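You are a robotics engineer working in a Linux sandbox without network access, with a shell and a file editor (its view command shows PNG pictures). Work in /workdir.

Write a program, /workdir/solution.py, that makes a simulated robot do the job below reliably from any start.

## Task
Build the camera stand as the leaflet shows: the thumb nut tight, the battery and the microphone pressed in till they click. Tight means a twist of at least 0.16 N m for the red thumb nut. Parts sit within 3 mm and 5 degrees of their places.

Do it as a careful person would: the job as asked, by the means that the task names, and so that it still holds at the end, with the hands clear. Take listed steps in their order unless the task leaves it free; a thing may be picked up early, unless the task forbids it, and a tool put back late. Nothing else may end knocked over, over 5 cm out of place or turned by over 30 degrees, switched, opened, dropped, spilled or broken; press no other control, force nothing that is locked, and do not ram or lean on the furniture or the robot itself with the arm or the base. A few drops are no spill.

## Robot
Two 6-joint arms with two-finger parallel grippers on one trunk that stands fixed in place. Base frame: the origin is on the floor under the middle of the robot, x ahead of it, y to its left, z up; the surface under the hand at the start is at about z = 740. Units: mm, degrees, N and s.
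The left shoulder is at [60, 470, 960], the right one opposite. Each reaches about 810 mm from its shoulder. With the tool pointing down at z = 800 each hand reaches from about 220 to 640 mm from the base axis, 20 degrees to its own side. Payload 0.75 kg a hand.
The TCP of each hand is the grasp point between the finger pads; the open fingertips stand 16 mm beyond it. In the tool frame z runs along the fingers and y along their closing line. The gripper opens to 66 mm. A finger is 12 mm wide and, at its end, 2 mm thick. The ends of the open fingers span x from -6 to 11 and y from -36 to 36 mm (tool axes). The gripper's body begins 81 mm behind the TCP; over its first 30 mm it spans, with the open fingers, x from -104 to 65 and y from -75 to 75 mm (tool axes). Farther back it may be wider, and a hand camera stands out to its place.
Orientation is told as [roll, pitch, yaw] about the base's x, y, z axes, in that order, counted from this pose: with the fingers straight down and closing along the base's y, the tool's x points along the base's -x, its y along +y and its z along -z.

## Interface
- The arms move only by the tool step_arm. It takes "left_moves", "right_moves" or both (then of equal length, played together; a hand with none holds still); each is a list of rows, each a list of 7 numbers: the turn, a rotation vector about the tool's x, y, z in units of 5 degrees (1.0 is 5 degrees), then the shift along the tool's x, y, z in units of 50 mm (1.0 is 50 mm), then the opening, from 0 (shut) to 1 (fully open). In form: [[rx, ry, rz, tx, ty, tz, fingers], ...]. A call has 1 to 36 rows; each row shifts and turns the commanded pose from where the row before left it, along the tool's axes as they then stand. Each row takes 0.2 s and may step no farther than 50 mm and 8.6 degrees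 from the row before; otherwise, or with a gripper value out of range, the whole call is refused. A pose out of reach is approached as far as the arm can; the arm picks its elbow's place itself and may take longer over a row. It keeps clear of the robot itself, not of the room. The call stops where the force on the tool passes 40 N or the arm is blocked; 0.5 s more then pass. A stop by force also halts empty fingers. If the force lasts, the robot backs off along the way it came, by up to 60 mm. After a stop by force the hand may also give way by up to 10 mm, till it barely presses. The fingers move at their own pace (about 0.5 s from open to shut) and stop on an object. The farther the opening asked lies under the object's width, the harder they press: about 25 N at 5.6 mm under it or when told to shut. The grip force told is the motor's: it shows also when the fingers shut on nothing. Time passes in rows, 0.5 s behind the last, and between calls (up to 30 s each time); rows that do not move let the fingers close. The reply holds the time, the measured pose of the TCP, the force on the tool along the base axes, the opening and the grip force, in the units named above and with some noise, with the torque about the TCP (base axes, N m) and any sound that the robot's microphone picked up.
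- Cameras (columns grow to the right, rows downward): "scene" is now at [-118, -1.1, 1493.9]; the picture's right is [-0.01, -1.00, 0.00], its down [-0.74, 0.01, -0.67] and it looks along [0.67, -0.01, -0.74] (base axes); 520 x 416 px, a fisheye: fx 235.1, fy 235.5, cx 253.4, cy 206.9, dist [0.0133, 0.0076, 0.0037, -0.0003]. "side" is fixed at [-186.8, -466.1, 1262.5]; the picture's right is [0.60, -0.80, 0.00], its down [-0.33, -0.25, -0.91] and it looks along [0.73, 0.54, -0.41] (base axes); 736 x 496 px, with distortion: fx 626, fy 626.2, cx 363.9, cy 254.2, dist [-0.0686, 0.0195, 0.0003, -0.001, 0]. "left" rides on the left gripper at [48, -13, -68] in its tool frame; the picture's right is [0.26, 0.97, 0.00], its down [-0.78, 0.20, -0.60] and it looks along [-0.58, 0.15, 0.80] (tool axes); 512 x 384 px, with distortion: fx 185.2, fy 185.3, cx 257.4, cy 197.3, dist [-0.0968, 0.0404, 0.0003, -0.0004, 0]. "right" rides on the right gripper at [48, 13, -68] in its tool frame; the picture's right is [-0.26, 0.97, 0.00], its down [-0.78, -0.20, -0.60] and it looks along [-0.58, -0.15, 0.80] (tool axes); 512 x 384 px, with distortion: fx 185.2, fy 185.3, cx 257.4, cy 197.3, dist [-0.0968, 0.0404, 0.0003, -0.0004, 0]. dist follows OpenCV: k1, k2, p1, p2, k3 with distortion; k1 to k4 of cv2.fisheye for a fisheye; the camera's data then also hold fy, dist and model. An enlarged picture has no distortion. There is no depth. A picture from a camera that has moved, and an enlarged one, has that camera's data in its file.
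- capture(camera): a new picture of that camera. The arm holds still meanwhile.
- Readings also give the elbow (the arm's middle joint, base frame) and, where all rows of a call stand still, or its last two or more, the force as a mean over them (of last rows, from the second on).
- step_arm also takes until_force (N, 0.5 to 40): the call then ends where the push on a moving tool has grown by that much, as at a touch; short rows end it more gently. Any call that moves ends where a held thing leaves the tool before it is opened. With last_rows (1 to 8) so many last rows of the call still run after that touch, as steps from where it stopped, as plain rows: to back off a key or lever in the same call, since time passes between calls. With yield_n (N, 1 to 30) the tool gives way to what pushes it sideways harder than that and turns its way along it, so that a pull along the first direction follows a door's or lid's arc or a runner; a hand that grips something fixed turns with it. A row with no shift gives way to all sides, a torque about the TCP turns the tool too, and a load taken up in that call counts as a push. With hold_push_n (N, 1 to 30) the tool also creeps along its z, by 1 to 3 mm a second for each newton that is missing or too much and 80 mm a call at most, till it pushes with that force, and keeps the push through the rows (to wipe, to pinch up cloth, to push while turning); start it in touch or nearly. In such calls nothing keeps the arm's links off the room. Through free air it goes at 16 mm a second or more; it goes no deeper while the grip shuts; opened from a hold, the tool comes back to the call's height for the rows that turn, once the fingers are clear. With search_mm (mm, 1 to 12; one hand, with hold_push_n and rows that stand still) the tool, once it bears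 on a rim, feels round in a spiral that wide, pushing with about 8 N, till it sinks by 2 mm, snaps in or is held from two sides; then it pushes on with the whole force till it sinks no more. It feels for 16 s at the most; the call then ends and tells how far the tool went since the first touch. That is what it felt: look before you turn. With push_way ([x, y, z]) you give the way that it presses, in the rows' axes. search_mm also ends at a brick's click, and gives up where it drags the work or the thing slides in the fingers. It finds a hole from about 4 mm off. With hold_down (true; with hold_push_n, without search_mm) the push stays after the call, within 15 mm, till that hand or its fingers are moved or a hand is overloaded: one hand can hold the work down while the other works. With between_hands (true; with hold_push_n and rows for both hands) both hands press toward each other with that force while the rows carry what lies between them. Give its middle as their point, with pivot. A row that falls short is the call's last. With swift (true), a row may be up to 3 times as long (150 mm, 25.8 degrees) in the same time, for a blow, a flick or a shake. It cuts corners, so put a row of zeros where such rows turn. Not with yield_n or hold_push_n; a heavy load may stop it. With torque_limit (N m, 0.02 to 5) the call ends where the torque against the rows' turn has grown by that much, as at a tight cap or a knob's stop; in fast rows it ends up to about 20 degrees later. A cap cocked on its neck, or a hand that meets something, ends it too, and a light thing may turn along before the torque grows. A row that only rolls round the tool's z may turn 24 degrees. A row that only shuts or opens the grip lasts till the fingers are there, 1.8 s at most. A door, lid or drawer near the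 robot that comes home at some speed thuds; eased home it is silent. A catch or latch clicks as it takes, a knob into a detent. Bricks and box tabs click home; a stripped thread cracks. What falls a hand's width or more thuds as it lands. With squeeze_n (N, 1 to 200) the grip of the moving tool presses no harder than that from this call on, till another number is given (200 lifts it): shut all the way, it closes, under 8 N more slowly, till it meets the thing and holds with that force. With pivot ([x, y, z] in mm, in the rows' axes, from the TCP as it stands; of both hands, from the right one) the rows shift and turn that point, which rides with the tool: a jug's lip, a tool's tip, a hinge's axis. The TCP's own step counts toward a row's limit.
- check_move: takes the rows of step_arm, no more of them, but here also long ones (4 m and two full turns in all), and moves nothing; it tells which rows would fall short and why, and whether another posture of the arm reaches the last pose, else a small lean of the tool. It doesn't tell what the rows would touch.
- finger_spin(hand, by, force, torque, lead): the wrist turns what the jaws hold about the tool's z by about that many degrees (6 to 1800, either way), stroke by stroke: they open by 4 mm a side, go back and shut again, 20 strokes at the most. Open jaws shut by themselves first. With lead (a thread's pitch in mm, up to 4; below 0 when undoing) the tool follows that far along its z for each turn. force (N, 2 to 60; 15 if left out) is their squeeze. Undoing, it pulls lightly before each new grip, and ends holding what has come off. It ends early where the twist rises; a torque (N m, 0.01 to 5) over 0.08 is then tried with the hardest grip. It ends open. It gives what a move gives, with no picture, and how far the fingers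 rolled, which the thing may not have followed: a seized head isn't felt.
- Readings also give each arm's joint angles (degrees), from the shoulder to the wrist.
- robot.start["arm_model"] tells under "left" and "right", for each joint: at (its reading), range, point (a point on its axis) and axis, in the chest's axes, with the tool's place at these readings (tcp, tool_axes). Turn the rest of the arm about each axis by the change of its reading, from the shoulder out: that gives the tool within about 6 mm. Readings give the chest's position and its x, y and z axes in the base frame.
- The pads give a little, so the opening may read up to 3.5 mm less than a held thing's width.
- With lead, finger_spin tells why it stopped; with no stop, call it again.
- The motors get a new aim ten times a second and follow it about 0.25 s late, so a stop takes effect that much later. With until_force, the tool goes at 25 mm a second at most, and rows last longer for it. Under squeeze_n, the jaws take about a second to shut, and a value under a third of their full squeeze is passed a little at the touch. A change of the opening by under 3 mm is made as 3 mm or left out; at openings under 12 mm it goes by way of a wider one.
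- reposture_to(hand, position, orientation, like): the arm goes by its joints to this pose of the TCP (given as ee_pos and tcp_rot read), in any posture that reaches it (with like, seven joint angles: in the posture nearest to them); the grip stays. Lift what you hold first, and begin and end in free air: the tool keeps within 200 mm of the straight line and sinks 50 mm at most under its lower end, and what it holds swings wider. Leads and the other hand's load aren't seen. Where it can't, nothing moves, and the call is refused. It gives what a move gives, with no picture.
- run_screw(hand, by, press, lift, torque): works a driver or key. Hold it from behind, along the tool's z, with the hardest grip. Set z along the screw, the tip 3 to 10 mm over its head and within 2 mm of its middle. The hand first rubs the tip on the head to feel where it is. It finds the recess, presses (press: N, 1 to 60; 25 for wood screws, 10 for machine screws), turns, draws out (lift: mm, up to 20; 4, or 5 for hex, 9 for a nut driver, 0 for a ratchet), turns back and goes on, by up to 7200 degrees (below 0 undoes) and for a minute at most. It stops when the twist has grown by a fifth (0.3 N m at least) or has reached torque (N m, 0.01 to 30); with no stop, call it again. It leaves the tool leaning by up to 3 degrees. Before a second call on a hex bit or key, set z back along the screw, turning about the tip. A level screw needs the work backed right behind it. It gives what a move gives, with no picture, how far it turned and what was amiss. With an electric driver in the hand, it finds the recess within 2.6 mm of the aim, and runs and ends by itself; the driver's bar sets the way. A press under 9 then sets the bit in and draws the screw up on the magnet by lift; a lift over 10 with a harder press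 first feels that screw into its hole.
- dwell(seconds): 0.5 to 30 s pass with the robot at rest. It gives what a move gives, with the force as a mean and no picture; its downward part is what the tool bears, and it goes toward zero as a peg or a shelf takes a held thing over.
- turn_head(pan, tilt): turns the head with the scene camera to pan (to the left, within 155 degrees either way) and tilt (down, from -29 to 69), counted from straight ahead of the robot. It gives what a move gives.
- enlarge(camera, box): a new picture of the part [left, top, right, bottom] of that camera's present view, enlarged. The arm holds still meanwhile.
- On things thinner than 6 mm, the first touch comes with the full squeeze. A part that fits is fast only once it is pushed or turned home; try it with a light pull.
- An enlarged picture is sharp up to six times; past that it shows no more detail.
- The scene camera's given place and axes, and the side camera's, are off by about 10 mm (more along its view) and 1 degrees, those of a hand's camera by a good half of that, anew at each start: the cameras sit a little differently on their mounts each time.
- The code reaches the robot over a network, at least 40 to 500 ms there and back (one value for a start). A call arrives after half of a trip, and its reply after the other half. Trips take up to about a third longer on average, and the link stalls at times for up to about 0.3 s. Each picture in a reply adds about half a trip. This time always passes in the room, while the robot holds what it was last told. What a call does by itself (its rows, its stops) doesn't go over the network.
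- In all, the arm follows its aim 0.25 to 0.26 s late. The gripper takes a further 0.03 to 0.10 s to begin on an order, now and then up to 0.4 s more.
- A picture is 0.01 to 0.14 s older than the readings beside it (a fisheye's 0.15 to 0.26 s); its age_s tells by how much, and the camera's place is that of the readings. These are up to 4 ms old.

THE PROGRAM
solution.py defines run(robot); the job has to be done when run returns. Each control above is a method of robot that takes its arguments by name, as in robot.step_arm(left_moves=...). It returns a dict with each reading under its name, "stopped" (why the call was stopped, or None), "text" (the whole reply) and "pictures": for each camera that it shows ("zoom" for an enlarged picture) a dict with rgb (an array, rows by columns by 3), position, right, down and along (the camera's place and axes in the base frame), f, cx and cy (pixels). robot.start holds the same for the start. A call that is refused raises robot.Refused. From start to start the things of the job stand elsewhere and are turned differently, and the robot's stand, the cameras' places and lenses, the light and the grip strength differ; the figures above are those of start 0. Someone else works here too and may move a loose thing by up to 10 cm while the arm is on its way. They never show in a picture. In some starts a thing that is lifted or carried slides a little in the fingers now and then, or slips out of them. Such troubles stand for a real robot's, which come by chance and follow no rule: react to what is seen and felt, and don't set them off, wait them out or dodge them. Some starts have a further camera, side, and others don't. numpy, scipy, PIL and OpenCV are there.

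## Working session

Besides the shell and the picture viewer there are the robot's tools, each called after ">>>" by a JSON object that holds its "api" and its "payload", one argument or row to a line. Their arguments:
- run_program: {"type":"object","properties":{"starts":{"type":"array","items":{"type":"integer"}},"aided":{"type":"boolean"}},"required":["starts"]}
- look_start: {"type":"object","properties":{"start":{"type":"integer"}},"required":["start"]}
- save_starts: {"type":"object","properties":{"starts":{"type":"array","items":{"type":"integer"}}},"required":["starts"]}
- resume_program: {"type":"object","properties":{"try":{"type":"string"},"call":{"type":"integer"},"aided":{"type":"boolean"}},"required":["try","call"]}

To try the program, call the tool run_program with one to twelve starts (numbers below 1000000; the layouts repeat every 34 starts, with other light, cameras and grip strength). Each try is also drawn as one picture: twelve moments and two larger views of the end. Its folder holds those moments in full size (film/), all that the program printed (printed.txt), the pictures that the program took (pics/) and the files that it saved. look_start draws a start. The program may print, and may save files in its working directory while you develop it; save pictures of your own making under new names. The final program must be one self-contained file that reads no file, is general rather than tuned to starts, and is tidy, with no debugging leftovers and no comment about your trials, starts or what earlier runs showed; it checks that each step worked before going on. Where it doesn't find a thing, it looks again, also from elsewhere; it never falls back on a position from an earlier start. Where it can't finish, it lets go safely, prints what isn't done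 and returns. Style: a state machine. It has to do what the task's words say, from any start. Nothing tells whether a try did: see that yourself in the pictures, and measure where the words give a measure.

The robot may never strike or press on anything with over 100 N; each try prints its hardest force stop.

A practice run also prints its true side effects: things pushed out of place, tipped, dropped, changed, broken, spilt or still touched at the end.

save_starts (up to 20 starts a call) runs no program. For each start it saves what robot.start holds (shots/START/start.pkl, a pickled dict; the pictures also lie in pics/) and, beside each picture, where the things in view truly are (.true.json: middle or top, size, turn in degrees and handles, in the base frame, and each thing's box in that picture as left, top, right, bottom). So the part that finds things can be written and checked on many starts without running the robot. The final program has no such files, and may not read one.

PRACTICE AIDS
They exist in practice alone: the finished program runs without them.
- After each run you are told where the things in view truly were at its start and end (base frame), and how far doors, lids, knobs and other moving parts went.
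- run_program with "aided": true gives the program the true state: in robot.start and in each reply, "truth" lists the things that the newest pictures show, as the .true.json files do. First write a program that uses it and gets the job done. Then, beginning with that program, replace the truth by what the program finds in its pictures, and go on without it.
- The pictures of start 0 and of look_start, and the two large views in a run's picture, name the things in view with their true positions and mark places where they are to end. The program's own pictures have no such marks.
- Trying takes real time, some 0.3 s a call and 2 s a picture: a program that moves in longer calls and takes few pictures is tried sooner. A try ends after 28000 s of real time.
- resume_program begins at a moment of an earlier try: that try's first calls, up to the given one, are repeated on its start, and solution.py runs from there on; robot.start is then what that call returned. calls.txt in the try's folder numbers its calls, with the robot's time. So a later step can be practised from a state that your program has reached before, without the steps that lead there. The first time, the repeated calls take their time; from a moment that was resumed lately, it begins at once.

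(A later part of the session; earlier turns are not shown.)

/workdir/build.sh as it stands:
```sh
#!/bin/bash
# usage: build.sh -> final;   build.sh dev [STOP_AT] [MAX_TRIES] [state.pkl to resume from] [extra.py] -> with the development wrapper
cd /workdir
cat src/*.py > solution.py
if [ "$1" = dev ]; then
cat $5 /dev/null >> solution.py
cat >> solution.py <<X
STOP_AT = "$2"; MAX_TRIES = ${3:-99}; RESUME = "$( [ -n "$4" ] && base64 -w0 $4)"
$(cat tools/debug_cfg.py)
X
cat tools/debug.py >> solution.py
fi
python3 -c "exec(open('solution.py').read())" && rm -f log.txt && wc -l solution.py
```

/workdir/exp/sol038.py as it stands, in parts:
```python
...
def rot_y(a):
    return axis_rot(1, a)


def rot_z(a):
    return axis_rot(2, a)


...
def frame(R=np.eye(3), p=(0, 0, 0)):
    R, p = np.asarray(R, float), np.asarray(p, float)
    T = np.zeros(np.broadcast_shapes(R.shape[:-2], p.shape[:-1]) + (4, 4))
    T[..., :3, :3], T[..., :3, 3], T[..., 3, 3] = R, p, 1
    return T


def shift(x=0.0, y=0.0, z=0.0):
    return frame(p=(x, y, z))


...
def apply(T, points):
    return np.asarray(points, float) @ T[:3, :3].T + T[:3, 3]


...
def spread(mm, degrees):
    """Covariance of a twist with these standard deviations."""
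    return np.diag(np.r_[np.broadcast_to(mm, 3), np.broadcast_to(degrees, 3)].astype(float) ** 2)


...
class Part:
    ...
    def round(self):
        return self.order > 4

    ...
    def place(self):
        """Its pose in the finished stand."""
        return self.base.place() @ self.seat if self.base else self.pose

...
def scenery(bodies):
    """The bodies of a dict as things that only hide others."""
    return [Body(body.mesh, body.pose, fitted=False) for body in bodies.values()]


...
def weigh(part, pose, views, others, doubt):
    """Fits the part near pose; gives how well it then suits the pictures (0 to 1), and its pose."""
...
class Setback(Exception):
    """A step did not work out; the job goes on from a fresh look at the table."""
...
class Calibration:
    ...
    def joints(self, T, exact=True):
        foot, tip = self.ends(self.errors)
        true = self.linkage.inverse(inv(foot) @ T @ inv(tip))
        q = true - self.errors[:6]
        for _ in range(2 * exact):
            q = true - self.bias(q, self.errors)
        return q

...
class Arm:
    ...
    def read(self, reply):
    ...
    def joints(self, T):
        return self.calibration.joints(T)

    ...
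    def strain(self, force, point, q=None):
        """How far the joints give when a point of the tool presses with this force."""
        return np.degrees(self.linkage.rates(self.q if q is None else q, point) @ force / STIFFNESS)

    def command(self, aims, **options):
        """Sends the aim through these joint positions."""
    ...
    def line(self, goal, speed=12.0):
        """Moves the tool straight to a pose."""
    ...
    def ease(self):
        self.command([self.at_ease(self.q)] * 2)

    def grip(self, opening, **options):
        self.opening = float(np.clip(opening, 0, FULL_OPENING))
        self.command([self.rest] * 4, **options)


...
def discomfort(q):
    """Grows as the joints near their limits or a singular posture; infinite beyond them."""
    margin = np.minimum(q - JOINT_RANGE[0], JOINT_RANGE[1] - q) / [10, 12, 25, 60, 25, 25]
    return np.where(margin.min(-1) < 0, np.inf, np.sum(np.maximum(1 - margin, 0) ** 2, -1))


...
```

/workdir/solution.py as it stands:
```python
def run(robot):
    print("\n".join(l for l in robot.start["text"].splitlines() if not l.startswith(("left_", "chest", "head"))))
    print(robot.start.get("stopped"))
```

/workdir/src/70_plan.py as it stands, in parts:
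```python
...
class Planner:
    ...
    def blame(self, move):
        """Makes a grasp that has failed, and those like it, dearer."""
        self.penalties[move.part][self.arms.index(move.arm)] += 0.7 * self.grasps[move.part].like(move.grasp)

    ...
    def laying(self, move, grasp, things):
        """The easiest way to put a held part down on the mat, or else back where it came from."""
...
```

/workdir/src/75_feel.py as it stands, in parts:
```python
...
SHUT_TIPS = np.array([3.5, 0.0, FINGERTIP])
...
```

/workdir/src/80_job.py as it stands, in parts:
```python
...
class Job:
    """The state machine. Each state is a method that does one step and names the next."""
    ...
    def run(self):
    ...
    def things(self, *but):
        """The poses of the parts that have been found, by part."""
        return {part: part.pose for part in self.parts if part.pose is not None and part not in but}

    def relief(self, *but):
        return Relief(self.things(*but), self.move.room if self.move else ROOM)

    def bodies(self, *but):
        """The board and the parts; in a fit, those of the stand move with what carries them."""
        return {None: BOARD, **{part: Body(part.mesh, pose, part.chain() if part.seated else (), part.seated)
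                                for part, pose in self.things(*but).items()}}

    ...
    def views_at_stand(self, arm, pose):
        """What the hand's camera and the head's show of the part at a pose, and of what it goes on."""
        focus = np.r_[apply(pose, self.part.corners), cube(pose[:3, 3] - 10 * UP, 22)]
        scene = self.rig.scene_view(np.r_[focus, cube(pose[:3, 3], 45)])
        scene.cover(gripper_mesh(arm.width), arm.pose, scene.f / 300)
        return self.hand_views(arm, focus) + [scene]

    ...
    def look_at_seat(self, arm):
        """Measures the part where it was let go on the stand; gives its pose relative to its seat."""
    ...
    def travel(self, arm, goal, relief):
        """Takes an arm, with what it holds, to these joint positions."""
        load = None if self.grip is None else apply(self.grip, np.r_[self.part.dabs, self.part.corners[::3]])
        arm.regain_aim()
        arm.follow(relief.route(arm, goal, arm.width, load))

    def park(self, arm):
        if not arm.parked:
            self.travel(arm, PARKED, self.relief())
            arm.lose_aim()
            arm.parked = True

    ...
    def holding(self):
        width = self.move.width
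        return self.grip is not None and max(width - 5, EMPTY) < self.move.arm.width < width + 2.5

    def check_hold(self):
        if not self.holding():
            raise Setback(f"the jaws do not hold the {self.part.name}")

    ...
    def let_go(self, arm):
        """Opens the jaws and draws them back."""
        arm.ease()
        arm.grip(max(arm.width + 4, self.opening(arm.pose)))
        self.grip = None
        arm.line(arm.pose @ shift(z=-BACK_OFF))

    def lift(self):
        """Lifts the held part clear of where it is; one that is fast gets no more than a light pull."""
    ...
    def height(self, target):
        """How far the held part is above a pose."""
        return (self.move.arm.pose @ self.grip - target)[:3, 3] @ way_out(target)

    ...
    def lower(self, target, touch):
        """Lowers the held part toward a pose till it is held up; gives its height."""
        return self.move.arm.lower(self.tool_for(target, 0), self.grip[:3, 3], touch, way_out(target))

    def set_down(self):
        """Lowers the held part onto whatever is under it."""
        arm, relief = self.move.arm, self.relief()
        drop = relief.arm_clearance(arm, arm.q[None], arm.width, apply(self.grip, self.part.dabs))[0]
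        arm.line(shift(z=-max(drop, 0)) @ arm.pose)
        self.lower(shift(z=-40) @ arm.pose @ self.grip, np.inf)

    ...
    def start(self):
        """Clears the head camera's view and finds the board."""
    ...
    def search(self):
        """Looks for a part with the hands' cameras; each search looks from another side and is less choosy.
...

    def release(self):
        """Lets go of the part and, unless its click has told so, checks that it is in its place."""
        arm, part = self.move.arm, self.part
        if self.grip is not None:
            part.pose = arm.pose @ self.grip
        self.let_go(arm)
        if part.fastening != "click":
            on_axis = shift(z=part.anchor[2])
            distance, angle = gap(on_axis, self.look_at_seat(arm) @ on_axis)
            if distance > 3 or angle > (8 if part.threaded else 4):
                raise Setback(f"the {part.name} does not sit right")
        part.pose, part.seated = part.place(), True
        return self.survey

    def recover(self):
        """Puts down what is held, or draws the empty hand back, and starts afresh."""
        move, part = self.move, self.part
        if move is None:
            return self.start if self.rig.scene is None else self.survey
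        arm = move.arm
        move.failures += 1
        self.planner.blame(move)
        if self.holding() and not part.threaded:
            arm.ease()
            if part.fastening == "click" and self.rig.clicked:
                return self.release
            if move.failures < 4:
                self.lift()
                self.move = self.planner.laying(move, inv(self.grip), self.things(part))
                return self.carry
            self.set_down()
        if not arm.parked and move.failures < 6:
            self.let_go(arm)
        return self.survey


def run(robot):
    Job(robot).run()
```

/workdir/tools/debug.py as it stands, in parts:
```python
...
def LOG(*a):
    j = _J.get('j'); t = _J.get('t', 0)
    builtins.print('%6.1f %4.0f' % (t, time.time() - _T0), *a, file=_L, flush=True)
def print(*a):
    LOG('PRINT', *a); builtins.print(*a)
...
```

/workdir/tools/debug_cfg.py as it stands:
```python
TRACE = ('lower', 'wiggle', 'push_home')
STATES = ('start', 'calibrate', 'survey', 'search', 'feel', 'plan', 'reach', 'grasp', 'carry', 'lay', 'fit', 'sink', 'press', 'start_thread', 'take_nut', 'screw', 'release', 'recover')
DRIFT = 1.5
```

View /tmp/s1017.jpg

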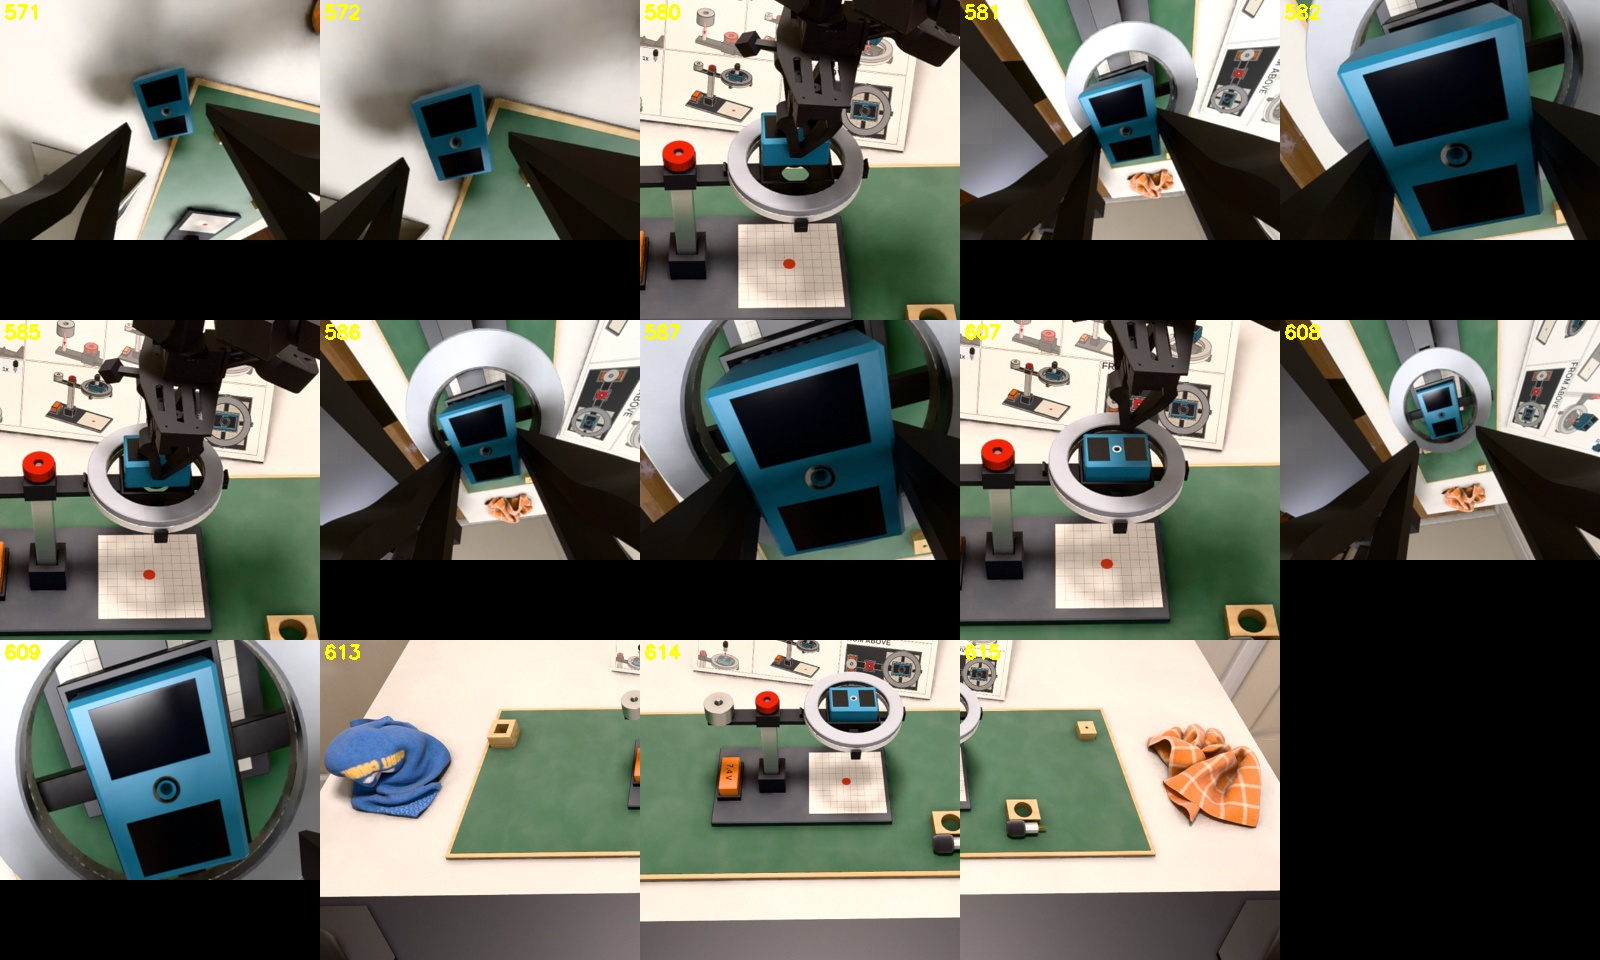

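>>> {"api": "resume_program", "payload": {
  "try": "039_start1017",
  "call": 615
}}

```text
start 1017: the program ran to its end; ended at 1473 s after 0 calls; force stops 0; side effects: rig camera is still touched; picture: runs/041_start1017/film.png
truly, at the start (base frame, mm): square column middle [498.0, 372.0, 836.0], turned -90.0 degrees; black arm middle [421.0, 245.0, 767.0], turned 0.0 degrees; steel counterweight middle [314.0, -442.0, 752.0], turned -31.0 degrees; ring light middle [485.0, -215.0, 758.0], turned -90.0 degrees; blue camera middle [598.0, -357.0, 761.0], turned 117.0 degrees; orange battery middle [577.0, 360.0, 761.0], turned 64.0 degrees; red thumb nut middle [369.0, -331.0, 756.0], turned -45.0 degrees; microphone middle [309.0, -196.0, 761.0], turned -62.0 degrees; steel foot middle [418.0, 13.0, 771.0], turned -90.0 degrees; project board middle [423.0, 10.0, 759.0], turned -90.0 degrees
truly, at the end (base frame, mm): square column middle [420.0, 53.0, 846.0], turned 0.0 degrees; black arm middle [421.0, 1.0, 916.0], turned -89.0 degrees; steel counterweight middle [420.0, 114.0, 922.0], turned -44.0 degrees; ring light middle [422.0, -58.0, 912.0], turned 68.0 degrees; blue camera middle [422.0, -58.0, 911.0], turned -89.0 degrees; orange battery middle [419.0, 116.0, 772.0], turned 90.0 degrees; red thumb nut middle [421.0, 52.0, 929.0], turned 85.0 degrees; microphone middle [423.0, -59.0, 949.0], turned -65.0 degrees; steel foot middle [419.0, 12.0, 771.0], turned -90.0 degrees; project board middle [424.0, 10.0, 759.0], turned -90.0 degrees; leaflet middle [731.0, -16.0, 873.0], turned -101.0 degrees
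time_s: 1472.5
right_ee_pos: [425.7, -84.4, 943.1]
right_tcp_rot: [1.3, -65.4, 84.7]
right_force: [-0.8, -0.9, 3.9]
right_torque: [0.1, 0.03, 0.11]
right_width: 0.0
right_finger_force: 24.3
right_joint angles: [30.0, 23.2, 0.0, 105.1, 89.0, 49.1, -119.8]
right_elbow: [210.1, -383.9, 1211.9]
right joints allow a turn about the tool's z of: [290.0, -50.0]
None
```

>>> {"api": "resume_program", "payload": {
  "try": "039_start1017",
  "call": 614
}}

```text
start 1017: the program ran to its end; ended at 1471 s after 0 calls; force stops 0; side effects: rig camera is still touched; picture: runs/042_start1017/film.png
truly, at the start (base frame, mm): square column middle [498.0, 372.0, 836.0], turned -90.0 degrees; black arm middle [421.0, 245.0, 767.0], turned 0.0 degrees; steel counterweight middle [314.0, -442.0, 752.0], turned -31.0 degrees; ring light middle [485.0, -215.0, 758.0], turned -90.0 degrees; blue camera middle [598.0, -357.0, 761.0], turned 117.0 degrees; orange battery middle [577.0, 360.0, 761.0], turned 64.0 degrees; red thumb nut middle [369.0, -331.0, 756.0], turned -45.0 degrees; microphone middle [309.0, -196.0, 761.0], turned -62.0 degrees; steel foot middle [418.0, 13.0, 771.0], turned -90.0 degrees; project board middle [423.0, 10.0, 759.0], turned -90.0 degrees
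truly, at the end (base frame, mm): square column middle [420.0, 53.0, 846.0], turned 0.0 degrees; black arm middle [421.0, 1.0, 915.0], turned -89.0 degrees; steel counterweight middle [420.0, 114.0, 922.0], turned -44.0 degrees; ring light middle [422.0, -58.0, 911.0], turned 68.0 degrees; blue camera middle [422.0, -58.0, 911.0], turned -89.0 degrees; orange battery middle [419.0, 116.0, 772.0], turned 90.0 degrees; red thumb nut middle [420.0, 51.0, 929.0], turned 85.0 degrees; microphone middle [423.0, -60.0, 949.0], turned -65.0 degrees; steel foot middle [419.0, 12.0, 771.0], turned -90.0 degrees; project board middle [424.0, 10.0, 759.0], turned -90.0 degrees; leaflet middle [731.0, -16.0, 873.0], turned -101.0 degrees
time_s: 1471.1
right_ee_pos: [425.6, -84.6, 942.4]
right_tcp_rot: [1.7, -65.6, 84.2]
right_force: [-1.8, -0.9, 4.5]
right_torque: [-0.06, -0.05, -0.09]
right_width: 0.0
right_finger_force: 24.3
right_joint angles: [30.0, 23.2, 0.0, 105.3, 89.4, 49.1, -120.0]
right_elbow: [210.1, -382.9, 1211.9]
right joints allow a turn about the tool's z of: [290.0, -50.0]
heard: snap
stopped in row 3 (right hand): the held thing left the tool; the commanded pose is now the measured one
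stopped in row 3 (right hand): the held thing left the tool; the commanded pose is now the measured one
```

>>> {"api": "resume_program", "payload": {
  "try": "039_start1017",
  "call": 613
}}

```text
start 1017: the program ran to its end; ended at 1469 s after 0 calls; force stops 0; side effects: rig mic is still touched; picture: runs/043_start1017/film.png
truly, at the start (base frame, mm): square column middle [498.0, 372.0, 836.0], turned -90.0 degrees; black arm middle [421.0, 245.0, 767.0], turned 0.0 degrees; steel counterweight middle [314.0, -442.0, 752.0], turned -31.0 degrees; ring light middle [485.0, -215.0, 758.0], turned -90.0 degrees; blue camera middle [598.0, -357.0, 761.0], turned 117.0 degrees; orange battery middle [577.0, 360.0, 761.0], turned 64.0 degrees; red thumb nut middle [369.0, -331.0, 756.0], turned -45.0 degrees; microphone middle [309.0, -196.0, 761.0], turned -62.0 degrees; steel foot middle [418.0, 13.0, 771.0], turned -90.0 degrees; project board middle [423.0, 10.0, 759.0], turned -90.0 degrees
truly, at the end (base frame, mm): square column middle [420.0, 53.0, 846.0], turned 0.0 degrees; black arm middle [421.0, 0.0, 914.0], turned -89.0 degrees; steel counterweight middle [419.0, 112.0, 923.0], turned -45.0 degrees; ring light middle [421.0, -60.0, 909.0], turned 68.0 degrees; blue camera middle [423.0, -59.0, 909.0], turned -89.0 degrees; orange battery middle [419.0, 116.0, 772.0], turned 90.0 degrees; red thumb nut middle [420.0, 50.0, 929.0], turned 85.0 degrees; microphone middle [423.0, -61.0, 947.0], turned -65.0 degrees; steel foot middle [419.0, 12.0, 771.0], turned -90.0 degrees; project board middle [424.0, 10.0, 759.0], turned -90.0 degrees; leaflet middle [731.0, -16.0, 873.0], turned -101.0 degrees
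time_s: 1469.1
right_ee_pos: [422.5, -80.2, 946.8]
right_tcp_rot: [2.6, -66.4, 83.7]
right_force: [0.0, -2.0, 20.2]
right_torque: [0.37, 0.07, 0.12]
right_width: 13.5
right_finger_force: 31.3
right_joint angles: [30.5, 23.1, 0.0, 105.2, 90.2, 49.5, -120.0]
right_elbow: [209.1, -382.9, 1212.9]
right joints allow a turn about the tool's z of: [290.0, -50.0]
None
```

>>> {"api": "resume_program", "payload": {
  "try": "039_start1017",
  "call": 612
}}

```text
start 1017: the program ran to its end; ended at 1468 s after 0 calls; force stops 0; side effects: rig mic is still touched; picture: runs/044_start1017/film.png
truly, at the start (base frame, mm): square column middle [498.0, 372.0, 836.0], turned -90.0 degrees; black arm middle [421.0, 245.0, 767.0], turned 0.0 degrees; steel counterweight middle [314.0, -442.0, 752.0], turned -31.0 degrees; ring light middle [485.0, -215.0, 758.0], turned -90.0 degrees; blue camera middle [598.0, -357.0, 761.0], turned 117.0 degrees; orange battery middle [577.0, 360.0, 761.0], turned 64.0 degrees; red thumb nut middle [369.0, -331.0, 756.0], turned -45.0 degrees; microphone middle [309.0, -196.0, 761.0], turned -62.0 degrees; steel foot middle [418.0, 13.0, 771.0], turned -90.0 degrees; project board middle [423.0, 10.0, 759.0], turned -90.0 degrees
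truly, at the end (base frame, mm): square column middle [420.0, 53.0, 846.0], turned 0.0 degrees; black arm middle [421.0, 0.0, 915.0], turned -89.0 degrees; steel counterweight middle [419.0, 113.0, 923.0], turned -44.0 degrees; ring light middle [422.0, -60.0, 910.0], turned 68.0 degrees; blue camera middle [423.0, -58.0, 909.0], turned -89.0 degrees; orange battery middle [419.0, 116.0, 772.0], turned 90.0 degrees; red thumb nut middle [421.0, 51.0, 929.0], turned 85.0 degrees; microphone middle [424.0, -60.0, 948.0], turned -64.0 degrees; steel foot middle [419.0, 12.0, 771.0], turned -90.0 degrees; project board middle [424.0, 10.0, 759.0], turned -90.0 degrees; leaflet middle [731.0, -16.0, 873.0], turned -101.0 degrees
time_s: 1467.5
right_ee_pos: [422.6, -78.9, 948.2]
right_tcp_rot: [4.1, -67.0, 82.0]
right_force: [-0.1, -1.8, 15.9]
right_torque: [0.46, 0.12, 0.1]
right_width: 13.8
right_finger_force: 31.3
right_joint angles: [30.5, 23.1, 0.0, 105.2, 90.9, 49.7, -119.8]
right_elbow: [209.1, -381.9, 1211.9]
right joints allow a turn about the tool's z of: [290.0, -50.0]
None
```

```bash
cd /workdir && python3 - <<'X'
p='src/80_job.py'; s=open(p).read()
old=s[s.index("    def release(self):"):s.index("def run(robot):")]
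new='''    def release(self):
        """Lets go of the part and, unless its click has told so, checks that it is in its place."""
        arm, part = self.move.arm, self.part
        if self.grip is not None:
            part.pose = arm.pose @ self.grip
        self.let_go(arm)
        if not self.clicked_home():
            on_axis = shift(z=part.anchor[2])
            distance, angle = gap(on_axis, self.look_at_seat(arm) @ on_axis)
            if distance > 3 or angle > (8 if part.threaded else 4):
                raise Setback(f"the {part.name} does not sit right")
            if part.fastening and not part.threaded:
                raise Setback(f"the {part.name} is in its place but not fastened")
        part.pose, part.seated = part.place(), True
        return self.survey

    def recover(self):
        """Puts down what is held, or draws the empty hand back, and starts afresh.

        A part that has clicked home, or has left the jaws over its seat, is checked there."""
        move, part = self.move, self.part
        if move is None:
            return self.start if self.rig.scene is None else self.survey
        arm = move.arm
        move.failures += 1
        self.planner.blame(move)
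        if self.grip is not None and move.failures < 4 and not part.threaded:
            over_seat = move.final and gap(arm.pose @ self.grip, move.target)[0] < part.travel + 20
            if self.clicked_home() or over_seat and not self.holding():
                return self.release
        if self.holding() and not part.threaded:
            arm.ease()
            if move.failures < 4:
                self.lift()
                self.move = self.planner.laying(move, inv(self.grip), self.things(part))
                return self.carry
            self.set_down()
        if not arm.parked and move.failures < 6:
            self.let_go(arm)
        return self.survey


'''
s=s.replace(old,new)
s=s.replace('''    def check_hold(self):
''','''    def clicked_home(self):
        return self.part.fastening == "click" and self.rig.clicked

    def check_hold(self):
''')
open(p,'w').write(s)
X
./build.sh; cat src/70_plan.py | sed -n '/^class Move/,$p'
```

```text
2560 solution.py
class Move:
    """One pick and place: the arm, its grasp and the jaws' width on the part, and where the part goes."""

    def __init__(self, part, arm, grasp, width, target, final, room, cost=0.0):
        self.part, self.arm, self.grasp, self.width = part, arm, grasp, width
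        self.target, self.final, self.room, self.cost = target, final, room, cost
        self.origin, self.failures, self.looks, self.torques = None, 0, 0, []


def free_spots(part, arms, relief):
    """A few roomy places on the mat, within easy reach of one arm or of both."""
    def distance(taken):
        return CELL * cv2.distanceTransform(1 - taken.astype(np.uint8), cv2.DIST_L2, 5)[relief.cells(spots)]

    spots = np.array(list(itertools.product(np.arange(-120.0, 121, 10), np.arange(-360.0, 361, 10))))
    room, elbow_room = distance(relief.top != MAT), distance(relief.top > FOOT + 1)
    merit = np.minimum(elbow_room, 70) + np.minimum(room, part.sprawl + 15) - 1e4 * (room < 0.75 * part.sprawl + 6)
    far = np.array([np.linalg.norm(spots - arm.shoulder[:2], axis=1) for arm in arms])
    chosen = []
    for strain, count in ((np.abs(far[0] - 430), 2), (np.abs(far[1] - 430), 2), (far.max(0) - 560, 3)):
        score = merit - 0.4 * np.maximum(strain, 0)
        for _ in range(count):
            if score.max() > -5e3:
                chosen.append(spots[np.argmax(score)])
                score[np.linalg.norm(spots - chosen[-1], axis=1) < 45] = -np.inf
    return chosen


def resting_places(part, spots):
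    return [part.lying(up, yaw, *spot) for spot in spots for up in part.ups[:part.steady] for yaw in part.yaws(up, 30)]


def without(things, part):
    return {other: pose for other, pose in things.items() if other is not part}


class Planner:
    """Chooses the picks and places. It is given things: the poses of the parts, by part."""

    def __init__(self, parts, arms):
        self.parts, self.arms = parts, arms
        self.grasps = {part: Grasps.of(part) for part in parts}
        self.penalties = {part: np.zeros((2, len(self.grasps[part].poses))) for part in parts}

    def blame(self, move):
        """Makes a grasp that has failed, and those like it, dearer."""
        self.penalties[move.part][self.arms.index(move.arm)] += 0.7 * self.grasps[move.part].like(move.grasp)

    def rate(self, part, pose, relief, rise=40, play=20, steepest=60):
        """The costs and the best twins, by arm and grasp."""
        return np.array([self.grasps[part].rate(arm, pose, relief, rise, play, steepest) for arm in self.arms])

    def when_due(self, part, things):
        """The other things as they will be at a part's turn."""
        return {**without(things, part), **{other: other.place() for other in self.parts[:self.parts.index(part)]}}

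    def way(self, part, things, room=ROOM, aside=None):
        """The first move of a part's cheapest way to its seat, by way of the mat if need be.

        With aside, a list of spots, the part goes to one of them, to be taken from there at its turn."""
        relief, later = Relief(without(things, part), room), Relief(self.when_due(part, things), max(room, SNUG))
        start, start_twins = self.rate(part, things[part], relief, part.rise, steepest=75).swapaxes(0, 1)
        start = start + self.penalties[part] + 3 * (room != ROOM)
        places, rated = [part.place()], [self.rate(part, part.place(), later, part.travel + 25, 9, 100)]
        if np.isfinite(start.min()) and (aside or (start + rated[0][:, 0]).min() > start.min() + REGRASP_COST):
            places += resting_places(part, aside or free_spots(part, self.arms, relief))
            rated += [self.rate(part, pose, later) for pose in places[1:]]
        costs = np.array(rated)[:, :, 0]
        to_go = np.r_[0, np.full(len(places) - 1, np.inf)]
        for _ in range(3):
            to_go[1:] = (costs[1:] + (costs + to_go[:, None, None]).min(0)).min((1, 2)) + REGRASP_COST
        if aside is not None:
            to_go[0], rated = np.inf, rated[:1] + [self.rate(part, pose, relief) for pose in places[1:]]
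        total = start + np.array(rated)[:, :, 0] + to_go[:, None, None]
        place, hand, kind = np.unravel_index(np.argmin(total), total.shape)
        grasps = self.grasps[part]
        grasp, there = grasps.poses[kind, [int(start_twins[hand, kind]), int(rated[place][hand, 1, kind])]]
        return Move(part, self.arms[hand], grasp, grasps.widths[kind], places[place] @ there @ inv(grasp),
                    bool(place == 0), room, total.min())

    def rescue(self, part, things):
        """The move that brings a part into the open, if the stand is going to shut it in."""
        for room in (ROOM, SNUG):
            now, later = (self.rate(part, things[part], Relief(others, room), part.rise, steepest=75)[:, 0].min()
                          for others in (without(things, part), self.when_due(part, things)))
            if later < min(now + REGRASP_COST / 2, np.inf) or self.penalties[part].max() > 2:
                break
            move = self.way(part, things, room, aside=free_spots(part, self.arms, Relief(things)))
            if move.cost < later + REGRASP_COST + 3:
                return move
        return None

    def clearing(self, blocker, due, things):
        """The move that takes a part out of the way of the one that is due."""
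        gain = self.way(due, without(things, blocker)).cost
        spots = [spot for spot in free_spots(blocker, self.arms, Relief(things)) if gain < 2 * REGRASP_COST
                 and self.way(due, {**things, blocker: blocker.lying(UP, 0, *spot)}).cost < gain + 1]
        move = self.way(blocker, things, aside=spots)
        move.cost += gain - 2
        return move

    def next_move(self, due, things):
        """The best move toward fitting the part that is due, or None."""
        waiting = [part for part in things if self.parts.index(part) > self.parts.index(due)]
        for part in waiting:
            if move := self.rescue(part, things):
                return move
        moves = [self.way(due, things)]
        if moves[0].cost > 2 * REGRASP_COST:
            moves.append(self.way(due, things, SNUG))
            moves += [self.clearing(part, due, things) for part in waiting
                      if min(np.linalg.norm(part.middle() - spot) for spot in (due.middle(), due.place()[:3, 3])) < 200]
        move = min(moves, key=lambda move: move.cost)
        if not np.isfinite(move.cost):
            move = self.way(due, things, GRAZING)
        return move if np.isfinite(move.cost) else None

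    def laying(self, move, grasp, things):
        """The easiest way to put a held part down on the mat, or else back where it came from."""
        part, arm, laying = move.part, move.arm, copy.copy(move)
        laying.grasp, laying.target, laying.final = grasp, move.origin, False
        grasps = Grasps([part.twins @ grasp], [move.width], [0])
        for room in (move.room, GRAZING):
            relief = Relief(things, room)
            rated = [(grasps.rate(arm, place, relief, 40, 20, 85), place)
                     for place in resting_places(part, free_spots(part, [arm, arm], relief))]
            options = [(-cost[0], place @ part.twins[twin[0]]) for (cost, twin), place in rated if cost[0] < np.inf]
            if options:
                laying.target, laying.room = best_of(options)[1], room
                break
        return laying

    def strokes(self, nut, things):
        """The arm and the grasp that turn the nut farthest in one stroke."""
        relief, grasps, options = Relief(without(things, nut)), self.grasps[nut], []
        for (hand, arm), (kind, grasp) in itertools.product(enumerate(self.arms), enumerate(grasps.poses[:, 0])):
            tilt = angle_between(grasp[:3, 2], -UP)
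            if tilt < 65 and not grasps.costs[kind]:
                span, begin = longest_stroke(arm, nut.pose, grasp, relief)
                cost = (tilt / 90) ** 2 + 0.3 * self.penalties[nut][hand, kind] - np.log(span + 1)
                options += [Move(nut, arm, grasp, grasps.widths[kind], begin, True, ROOM, cost)] * int(span >= 20)
        if not options:
            raise Setback(f"no hand can turn the {nut.name}")
        return min(options, key=lambda move: move.cost)


def lookout(arm, spot, side, relief):
    """Joint positions from which a hand's camera looks at a spot from the board's middle, or from so far aside."""
    heading = np.degrees(np.arctan2(spot[1], spot[0] + 60)) + side
    poses = np.array([frame(rot_z(heading + aside) @ rot_y(180 - slant), spot) @ shift(z=-distance) @ frame(rot_z(roll))
                      @ frame(rot_x(-12)) @ inv(arm.camera) for aside, slant, distance, roll in itertools.product(
                          (0, -20, 20), (55, 45, 30), (230, 280), np.arange(0, 360, 20))])
    q = arm.joints(poses)
    cost = discomfort(q) + np.arange(len(q)) // 18 * 0.15 + 2 * (1 + poses[:, 2, 2])
    cost[relief.arm_clearance(arm, q, FULL_OPENING) < 25] = np.inf
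    return q[np.argmin(cost)] if np.isfinite(cost.min()) else None


def can_turn(arm, tools, relief):
    """Which of a row of tool poses round the nut the arm can pass through, with its jaws open."""
    q = arm.calibration.joints(tools, exact=False)
    free = (relief.clearance(tools, *gripper_points(STROKE_OPENING + 2)) > 0) & (discomfort(q) < 1.2) & (q[:, 2] > 36)
    free[1:] &= np.abs(np.diff(q, axis=0)).max(1) < 3 * STROKE_STEP
    return free


def longest_stroke(arm, nut, grasp, relief):
    """How far, at the most, this grasp can turn the nut clockwise; and the nut's pose where that stroke begins."""
    poses = nut @ frame(rot_z(np.arange(720, 0, -STROKE_STEP)))
    edges = np.flatnonzero(np.diff(np.r_[0, can_turn(arm, poses @ grasp, relief), 0])).reshape(-1, 2)
    if not len(edges):
        return 0.0, nut
    first, last = edges[np.argmax(edges[:, 1] - edges[:, 0])]
    return STROKE_STEP * (last - first - 1), poses[first]
```

```bash
cd /workdir && python3 - <<'X'
import glob,re,collections,numpy as np
S=collections.defaultdict(list)
for f in glob.glob('runs/03[4-7]_start*/log.txt'):
    L=open(f).read().splitlines(); state=''
    for i,l in enumerate(L):
        m=re.search(r'== (\w+)',l)
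        if m: state=m.group(1)
        if 'at seat' in l and state=='release':
            w=[re.search(r'weigh#\d+ (.+?) (\d\.\d\d) ',x) for x in L[i-3:i]]
            w=[m for m in w if m]
            S[w[0].group(1)].append(max(float(m.group(2)) for m in w))
for k,v in S.items(): print(k,len(v),np.percentile(v,[0,5,25,50,100]).round(2))
X
grep -n "truth" tools/*.py | head; ls runs/037_start194/s | tr '\n' ' '
```

```text
column 17 [0.32 0.33 0.39 0.4  0.49]
arm 17 [0.58 0.58 0.6  0.62 0.69]
thumb nut 17 [0.53 0.54 0.67 0.71 0.79]
counterweight 17 [0.57 0.61 0.66 0.69 0.82]
ring light 17 [0.52 0.54 0.61 0.64 0.71]
camera 17 [0.5  0.5  0.51 0.53 0.63]
tools/dev.py:4:from truth import truth
tools/truth.py:2:def truth(s):
tools/truth.py:12:            t=truth(s).get(n)
tools/truth.py:14:    print(set(k for s in range(34) for k in truth(s)))
0039_plan_batt.pkl 0058_fit_batt.pkl 0082_press_batt.pkl 0094_plan_colu.pkl 0109_fit_colu.pkl 0158_plan_arm.pkl 0176_fit_arm.pkl 0214_plan_thum.pkl 0233_fit_thum.pkl 0260_start_thread_thum.pkl 0265_take_nut_thum.pkl 0271_screw_thum.pkl 0313_screw_thum.pkl 0344_screw_thum.pkl 0384_screw_thum.pkl 0418_screw_thum.pkl 0450_screw_thum.pkl 0503_plan_coun.pkl 0520_fit_coun.pkl 0560_plan_ring.pkl 0578_fit_ring.pkl 0610_plan_came.pkl 0645_plan_came.pkl 0661_fit_came.pkl 0689_plan_micr.pkl 0707_fit_micr.pkl 0726_press_micr.pkl 
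```

```bash
cd /workdir && sed -i 's/< part.travel + 20$/< part.travel + 30/' src/80_job.py && cat > exp/inject.py <<'X'

# ---- development only: let go of each part once at its seat; log the truth; try to set the column upright
_DONE = set()
def _drop(self):
    arm = self.move.arm; _DONE.add(self.part.name)
    LOG('INJECT drop', self.part.name, 'at height %.1f' % self.height(self.move.target))
    arm.ease(); arm.grip(min(self.move.width + 6, 66)); arm.grip(arm.opening)
    raise Setback('let go on purpose')
_lower0 = Job.lower
def _lower(self, target, touch):
    mode = (int(self.rig.robot.start['left_ee_pos'][0] * 10) + self.parts.index(self.part)) % 2
    first = self.move.final and self.part.name not in _DONE
    if first and mode == 0: _drop(self)
    h = _lower0(self, target, touch)
    if first: _drop(self)
    return h
Job.lower = _lower; _lower.__name__ = 'lower'
def _truth(self, tag):
    r = self.rig.robot.capture(camera='scene')
    t = r.get('truth'); t = t.get('things', t) if isinstance(t, dict) else t
    LOG('TRUTH', tag, [(x['name'].split()[-1][:4], x['centre'], x.get('tilt')) for x in t or [] if x['name'].split()[-1] in ('column', 'nut', 'camera', 'microphone', 'foot', 'counterweight')])
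_las0 = Job.look_at_seat
def _las1(self, arm):
    r = _las0(self, arm)
    later = [p for p in self.parts if not p.seated and p is not self.part and p.base is not None and (p.base.seated or p.base is self.part)]
    if later and not self.part.threaded:
        me = self.part
        for p in later[:2]:
            self.part = p; views = self.views_at_stand(arm, p.place()); self.part = me
            b = self.bodies(p); LOG('ABSENT', p.name, '%.2f' % weigh(p, p.place(), views, scenery(b), spread(1.5, 1.5))[0])
    return r
Job.look_at_seat = _las1
_survey0 = Job.survey
def _survey1(self):
    r = _survey0(self)
    if self.kit['thumb nut'].seated: _truth(self, [p.name[:4] for p in self.parts if p.seated][-1])
    if r is None and all(p.seated for p in self.parts):
        cw = self.kit['counterweight']; spot = apply(cw.pose, (0, 0, 24)) + [0, 12, 0]; arm = self.arms[0]; relief = self.relief(cw)
        tools = np.array([frame(rot_z(h) @ rot_y(180 - t) @ rot_z(roll), spot) @ shift(*-SHUT_TIPS) for h in (-60, -30, 0) for t in (0, 15, 30) for roll in range(0, 360, 30)])
        cost = discomfort(arm.joints(tools)) + 3 * (1 + tools[:, 2, 2]) + np.abs(tools[:, 1, 0]) * 2
        tool = tools[np.argmin(cost)]; arm.opening = 0.0
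        self.travel(arm, arm.joints(shift(z=40) @ tool), self.relief()); arm.move(shift(z=8) @ tool, SHUT_TIPS, 2)
        h = arm.lower(shift(z=-4) @ tool, SHUT_TIPS, 4); LOG('pressed', h, arm.force); _truth(self, 'pressed')
        arm.command([arm.rest + arm.strain(-6 * UP, SHUT_TIPS)] * 3); LOG('pressed', arm.force); _truth(self, 'pressed harder')
        arm.line(shift(z=40) @ arm.pose, 3); _truth(self, 'let off'); self.park(arm); self.rig.robot.dwell(seconds=10); _truth(self, 'parked')
    return r
Job.survey = _survey1
X
./build.sh dev none 99 "" exp/inject.py; grep -n "SHUT_TIPS =\|SHUT_TIPS," src/75_feel.py | head -3
```

```text
2802 solution.py
3:SHUT_TIPS = np.array([3.5, 0.0, FINGERTIP])
```

>>> {"api": "run_program", "payload": {
  "starts": [1012,1014,1019,1021],
  "aided": true
}}

```text
start 1012: the program ran to its end; ended at 1770 s after 869 calls; force stops 0; side effects: none; picture: runs/045_start1012/film.png
truly, at the start (base frame, mm): square column middle [548.0, 522.0, 836.0], turned -90.0 degrees; black arm middle [424.0, 522.0, 767.0], turned -89.0 degrees; steel counterweight middle [289.0, -32.0, 752.0], turned -173.0 degrees; ring light middle [535.0, -65.0, 758.0], turned -90.0 degrees; blue camera middle [495.0, -196.0, 770.0], turned -173.0 degrees; orange battery middle [607.0, 523.0, 762.0], turned -90.0 degrees; red thumb nut middle [602.0, -219.0, 756.0], turned 180.0 degrees; microphone middle [487.0, -277.0, 752.0], turned -71.0 degrees; steel foot middle [468.0, 163.0, 771.0], turned -90.0 degrees; project board middle [473.0, 160.0, 759.0], turned -90.0 degrees; leaflet middle [797.0, 141.0, 873.0], turned -82.0 degrees
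truly, at the end (base frame, mm): square column middle [469.0, 204.0, 846.0], turned -90.0 degrees; black arm middle [468.0, 152.0, 916.0], turned -91.0 degrees; steel counterweight middle [469.0, 264.0, 921.0], turned 125.0 degrees; ring light middle [467.0, 92.0, 913.0], turned -97.0 degrees; blue camera middle [467.0, 92.0, 912.0], turned -91.0 degrees; orange battery middle [469.0, 267.0, 772.0], turned -90.0 degrees; red thumb nut middle [469.0, 203.0, 929.0], turned -110.0 degrees; microphone middle [467.0, 91.0, 950.0], turned -151.0 degrees
Setback: let go on purpose.
Setback: the battery does not sit right.
Setback: let go on purpose.
Setback: let go on purpose.
Setback: let go on purpose.
Setback: the thumb nut does not sit right.
Setback: let go on purpose.
Setback: let go on purpose.
Setback: let go on purpose.
Setback: let go on purpose.
Setback: the microphone is in its place but not fastened.
seated ['foot', 'batt', 'colu', 'arm', 'thum', 'coun', 'ring', 'came', 'micr'] tries [0, 3, 1, 1, 4, 1, 1, 1, 2] real 1696

start 1014: the program ran to its end; ended at 1968 s after 964 calls; force stops 0; side effects: none; picture: runs/045_start1014/film.png
truly, at the start (base frame, mm): square column middle [548.0, 522.0, 836.0], turned -90.0 degrees; black arm middle [471.0, 395.0, 767.0], turned 0.0 degrees; steel counterweight middle [532.0, -232.0, 761.0], turned 107.0 degrees; ring light middle [543.0, -83.0, 758.0], turned 25.0 degrees; blue camera middle [292.0, 219.0, 761.0], turned 173.0 degrees; orange battery middle [432.0, 548.0, 762.0], turned -117.0 degrees; red thumb nut middle [341.0, -205.0, 756.0], turned -122.0 degrees; microphone middle [304.0, -156.0, 752.0], turned 3.0 degrees; steel foot middle [468.0, 163.0, 771.0], turned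 -90.0 degrees; project board middle [473.0, 160.0, 759.0], turned -90.0 degrees
truly, at the end (base frame, mm): square column middle [469.0, 204.0, 846.0], turned -90.0 degrees; black arm middle [468.0, 152.0, 916.0], turned -91.0 degrees; steel counterweight middle [470.0, 264.0, 921.0], turned 141.0 degrees; ring light middle [467.0, 92.0, 913.0], turned -2.0 degrees; blue camera middle [467.0, 92.0, 913.0], turned 89.0 degrees; orange battery middle [469.0, 267.0, 772.0], turned 90.0 degrees; red thumb nut middle [469.0, 203.0, 929.0], turned 72.0 degrees; microphone middle [467.0, 91.0, 950.0], turned -168.0 degrees
Setback: let go on purpose.
Setback: the battery is in its place but not fastened.
Setback: let go on purpose.
Setback: the arm lies otherwise than it seemed.
Setback: let go on purpose.
Setback: the arm does not sit right.
Setback: let go on purpose.
Setback: the thumb nut does not sit right.
Setback: let go on purpose.
Setback: let go on purpose.
Setback: let go on purpose.
Setback: let go on purpose.
Setback: the microphone is in its place but not fastened.
seated ['foot', 'batt', 'colu', 'arm', 'thum', 'coun', 'ring', 'came', 'micr'] tries [0, 2, 1, 3, 4, 2, 1, 1, 2] real 1915

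start 1019: the program ran to its end; ended at 2379 s after 986 calls; force stops 0; side effects: none; picture: runs/045_start1019/film.png
truly, at the start (base frame, mm): square column middle [648.0, 472.0, 836.0], turned -90.0 degrees; black arm middle [571.0, 345.0, 767.0], turned 0.0 degrees; steel counterweight middle [425.0, -22.0, 761.0], turned -50.0 degrees; ring light middle [683.0, -112.0, 758.0], turned -7.0 degrees; blue camera middle [600.0, -235.0, 770.0], turned -73.0 degrees; orange battery middle [439.0, 496.0, 762.0], turned 110.0 degrees; red thumb nut middle [397.0, -174.0, 747.0], turned 178.0 degrees; microphone middle [517.0, -291.0, 761.0], turned 138.0 degrees; steel foot middle [568.0, 113.0, 771.0], turned -90.0 degrees; project board middle [573.0, 110.0, 759.0], turned -90.0 degrees
truly, at the end (base frame, mm): square column middle [569.0, 153.0, 846.0], turned -90.0 degrees; black arm middle [569.0, 102.0, 916.0], turned -90.0 degrees; steel counterweight middle [569.0, 215.0, 921.0], turned -50.0 degrees; ring light middle [568.0, 42.0, 913.0], turned 21.0 degrees; blue camera middle [569.0, 42.0, 912.0], turned -90.0 degrees; orange battery middle [569.0, 216.0, 772.0], turned 90.0 degrees; red thumb nut middle [569.0, 152.0, 929.0], turned -72.0 degrees; microphone middle [569.0, 41.0, 950.0], turned -124.0 degrees
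Setback: let go on purpose.
Setback: the battery does not sit right.
Setback: let go on purpose.
Setback: let go on purpose.
Setback: let go on purpose.
Setback: the thumb nut does not sit right.
Setback: let go on purpose.
Setback: the right arm was stopped: stopped in row 7 (right hand): the held thing left the tool; the commanded pose is now the measured one.
Setback: let go on purpose.
Setback: let go on purpose.
Setback: let go on purpose.
Setback: the microphone is in its place but not fastened.
seated ['foot', 'batt', 'colu', 'arm', 'thum', 'coun', 'ring', 'came', 'micr'] tries [0, 2, 1, 1, 4, 1, 2, 2, 2] real 2251

start 1021: the program ran to its end; ended at 1827 s after 915 calls; force stops 0; side effects: none; picture: runs/045_start1021/film.png
truly, at the start (base frame, mm): square column middle [598.0, 472.0, 836.0], turned -90.0 degrees; black arm middle [521.0, 345.0, 767.0], turned 0.0 degrees; steel counterweight middle [356.0, -323.0, 752.0], turned 2.0 degrees; ring light middle [632.0, -235.0, 758.0], turned -24.0 degrees; blue camera middle [652.0, 162.0, 770.0], turned -68.0 degrees; orange battery middle [522.0, 555.0, 753.0], turned -157.0 degrees; red thumb nut middle [345.0, -257.0, 747.0], turned -40.0 degrees; microphone middle [419.0, -187.0, 761.0], turned -177.0 degrees; steel foot middle [518.0, 113.0, 771.0], turned -90.0 degrees; project board middle [523.0, 110.0, 759.0], turned -90.0 degrees
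truly, at the end (base frame, mm): square column middle [518.0, 154.0, 846.0], turned -90.0 degrees; black arm middle [517.0, 102.0, 916.0], turned -91.0 degrees; steel counterweight middle [519.0, 214.0, 921.0], turned 112.0 degrees; ring light middle [516.0, 42.0, 913.0], turned 56.0 degrees; blue camera middle [516.0, 42.0, 912.0], turned -91.0 degrees; orange battery middle [519.0, 217.0, 772.0], turned 90.0 degrees; red thumb nut middle [518.0, 152.0, 929.0], turned 61.0 degrees; microphone middle [516.0, 41.0, 950.0], turned 156.0 degrees
Setback: let go on purpose.
Setback: the battery does not sit right.
Setback: let go on purpose.
Setback: let go on purpose.
Setback: let go on purpose.
Setback: the thumb nut does not sit right.
Setback: let go on purpose.
Setback: let go on purpose.
Setback: let go on purpose.
Setback: let go on purpose.
Setback: the microphone does not sit right.
seated ['foot', 'batt', 'colu', 'arm', 'thum', 'coun', 'ring', 'came', 'micr'] tries [0, 3, 1, 1, 4, 2, 1, 1, 2] real 1809
```

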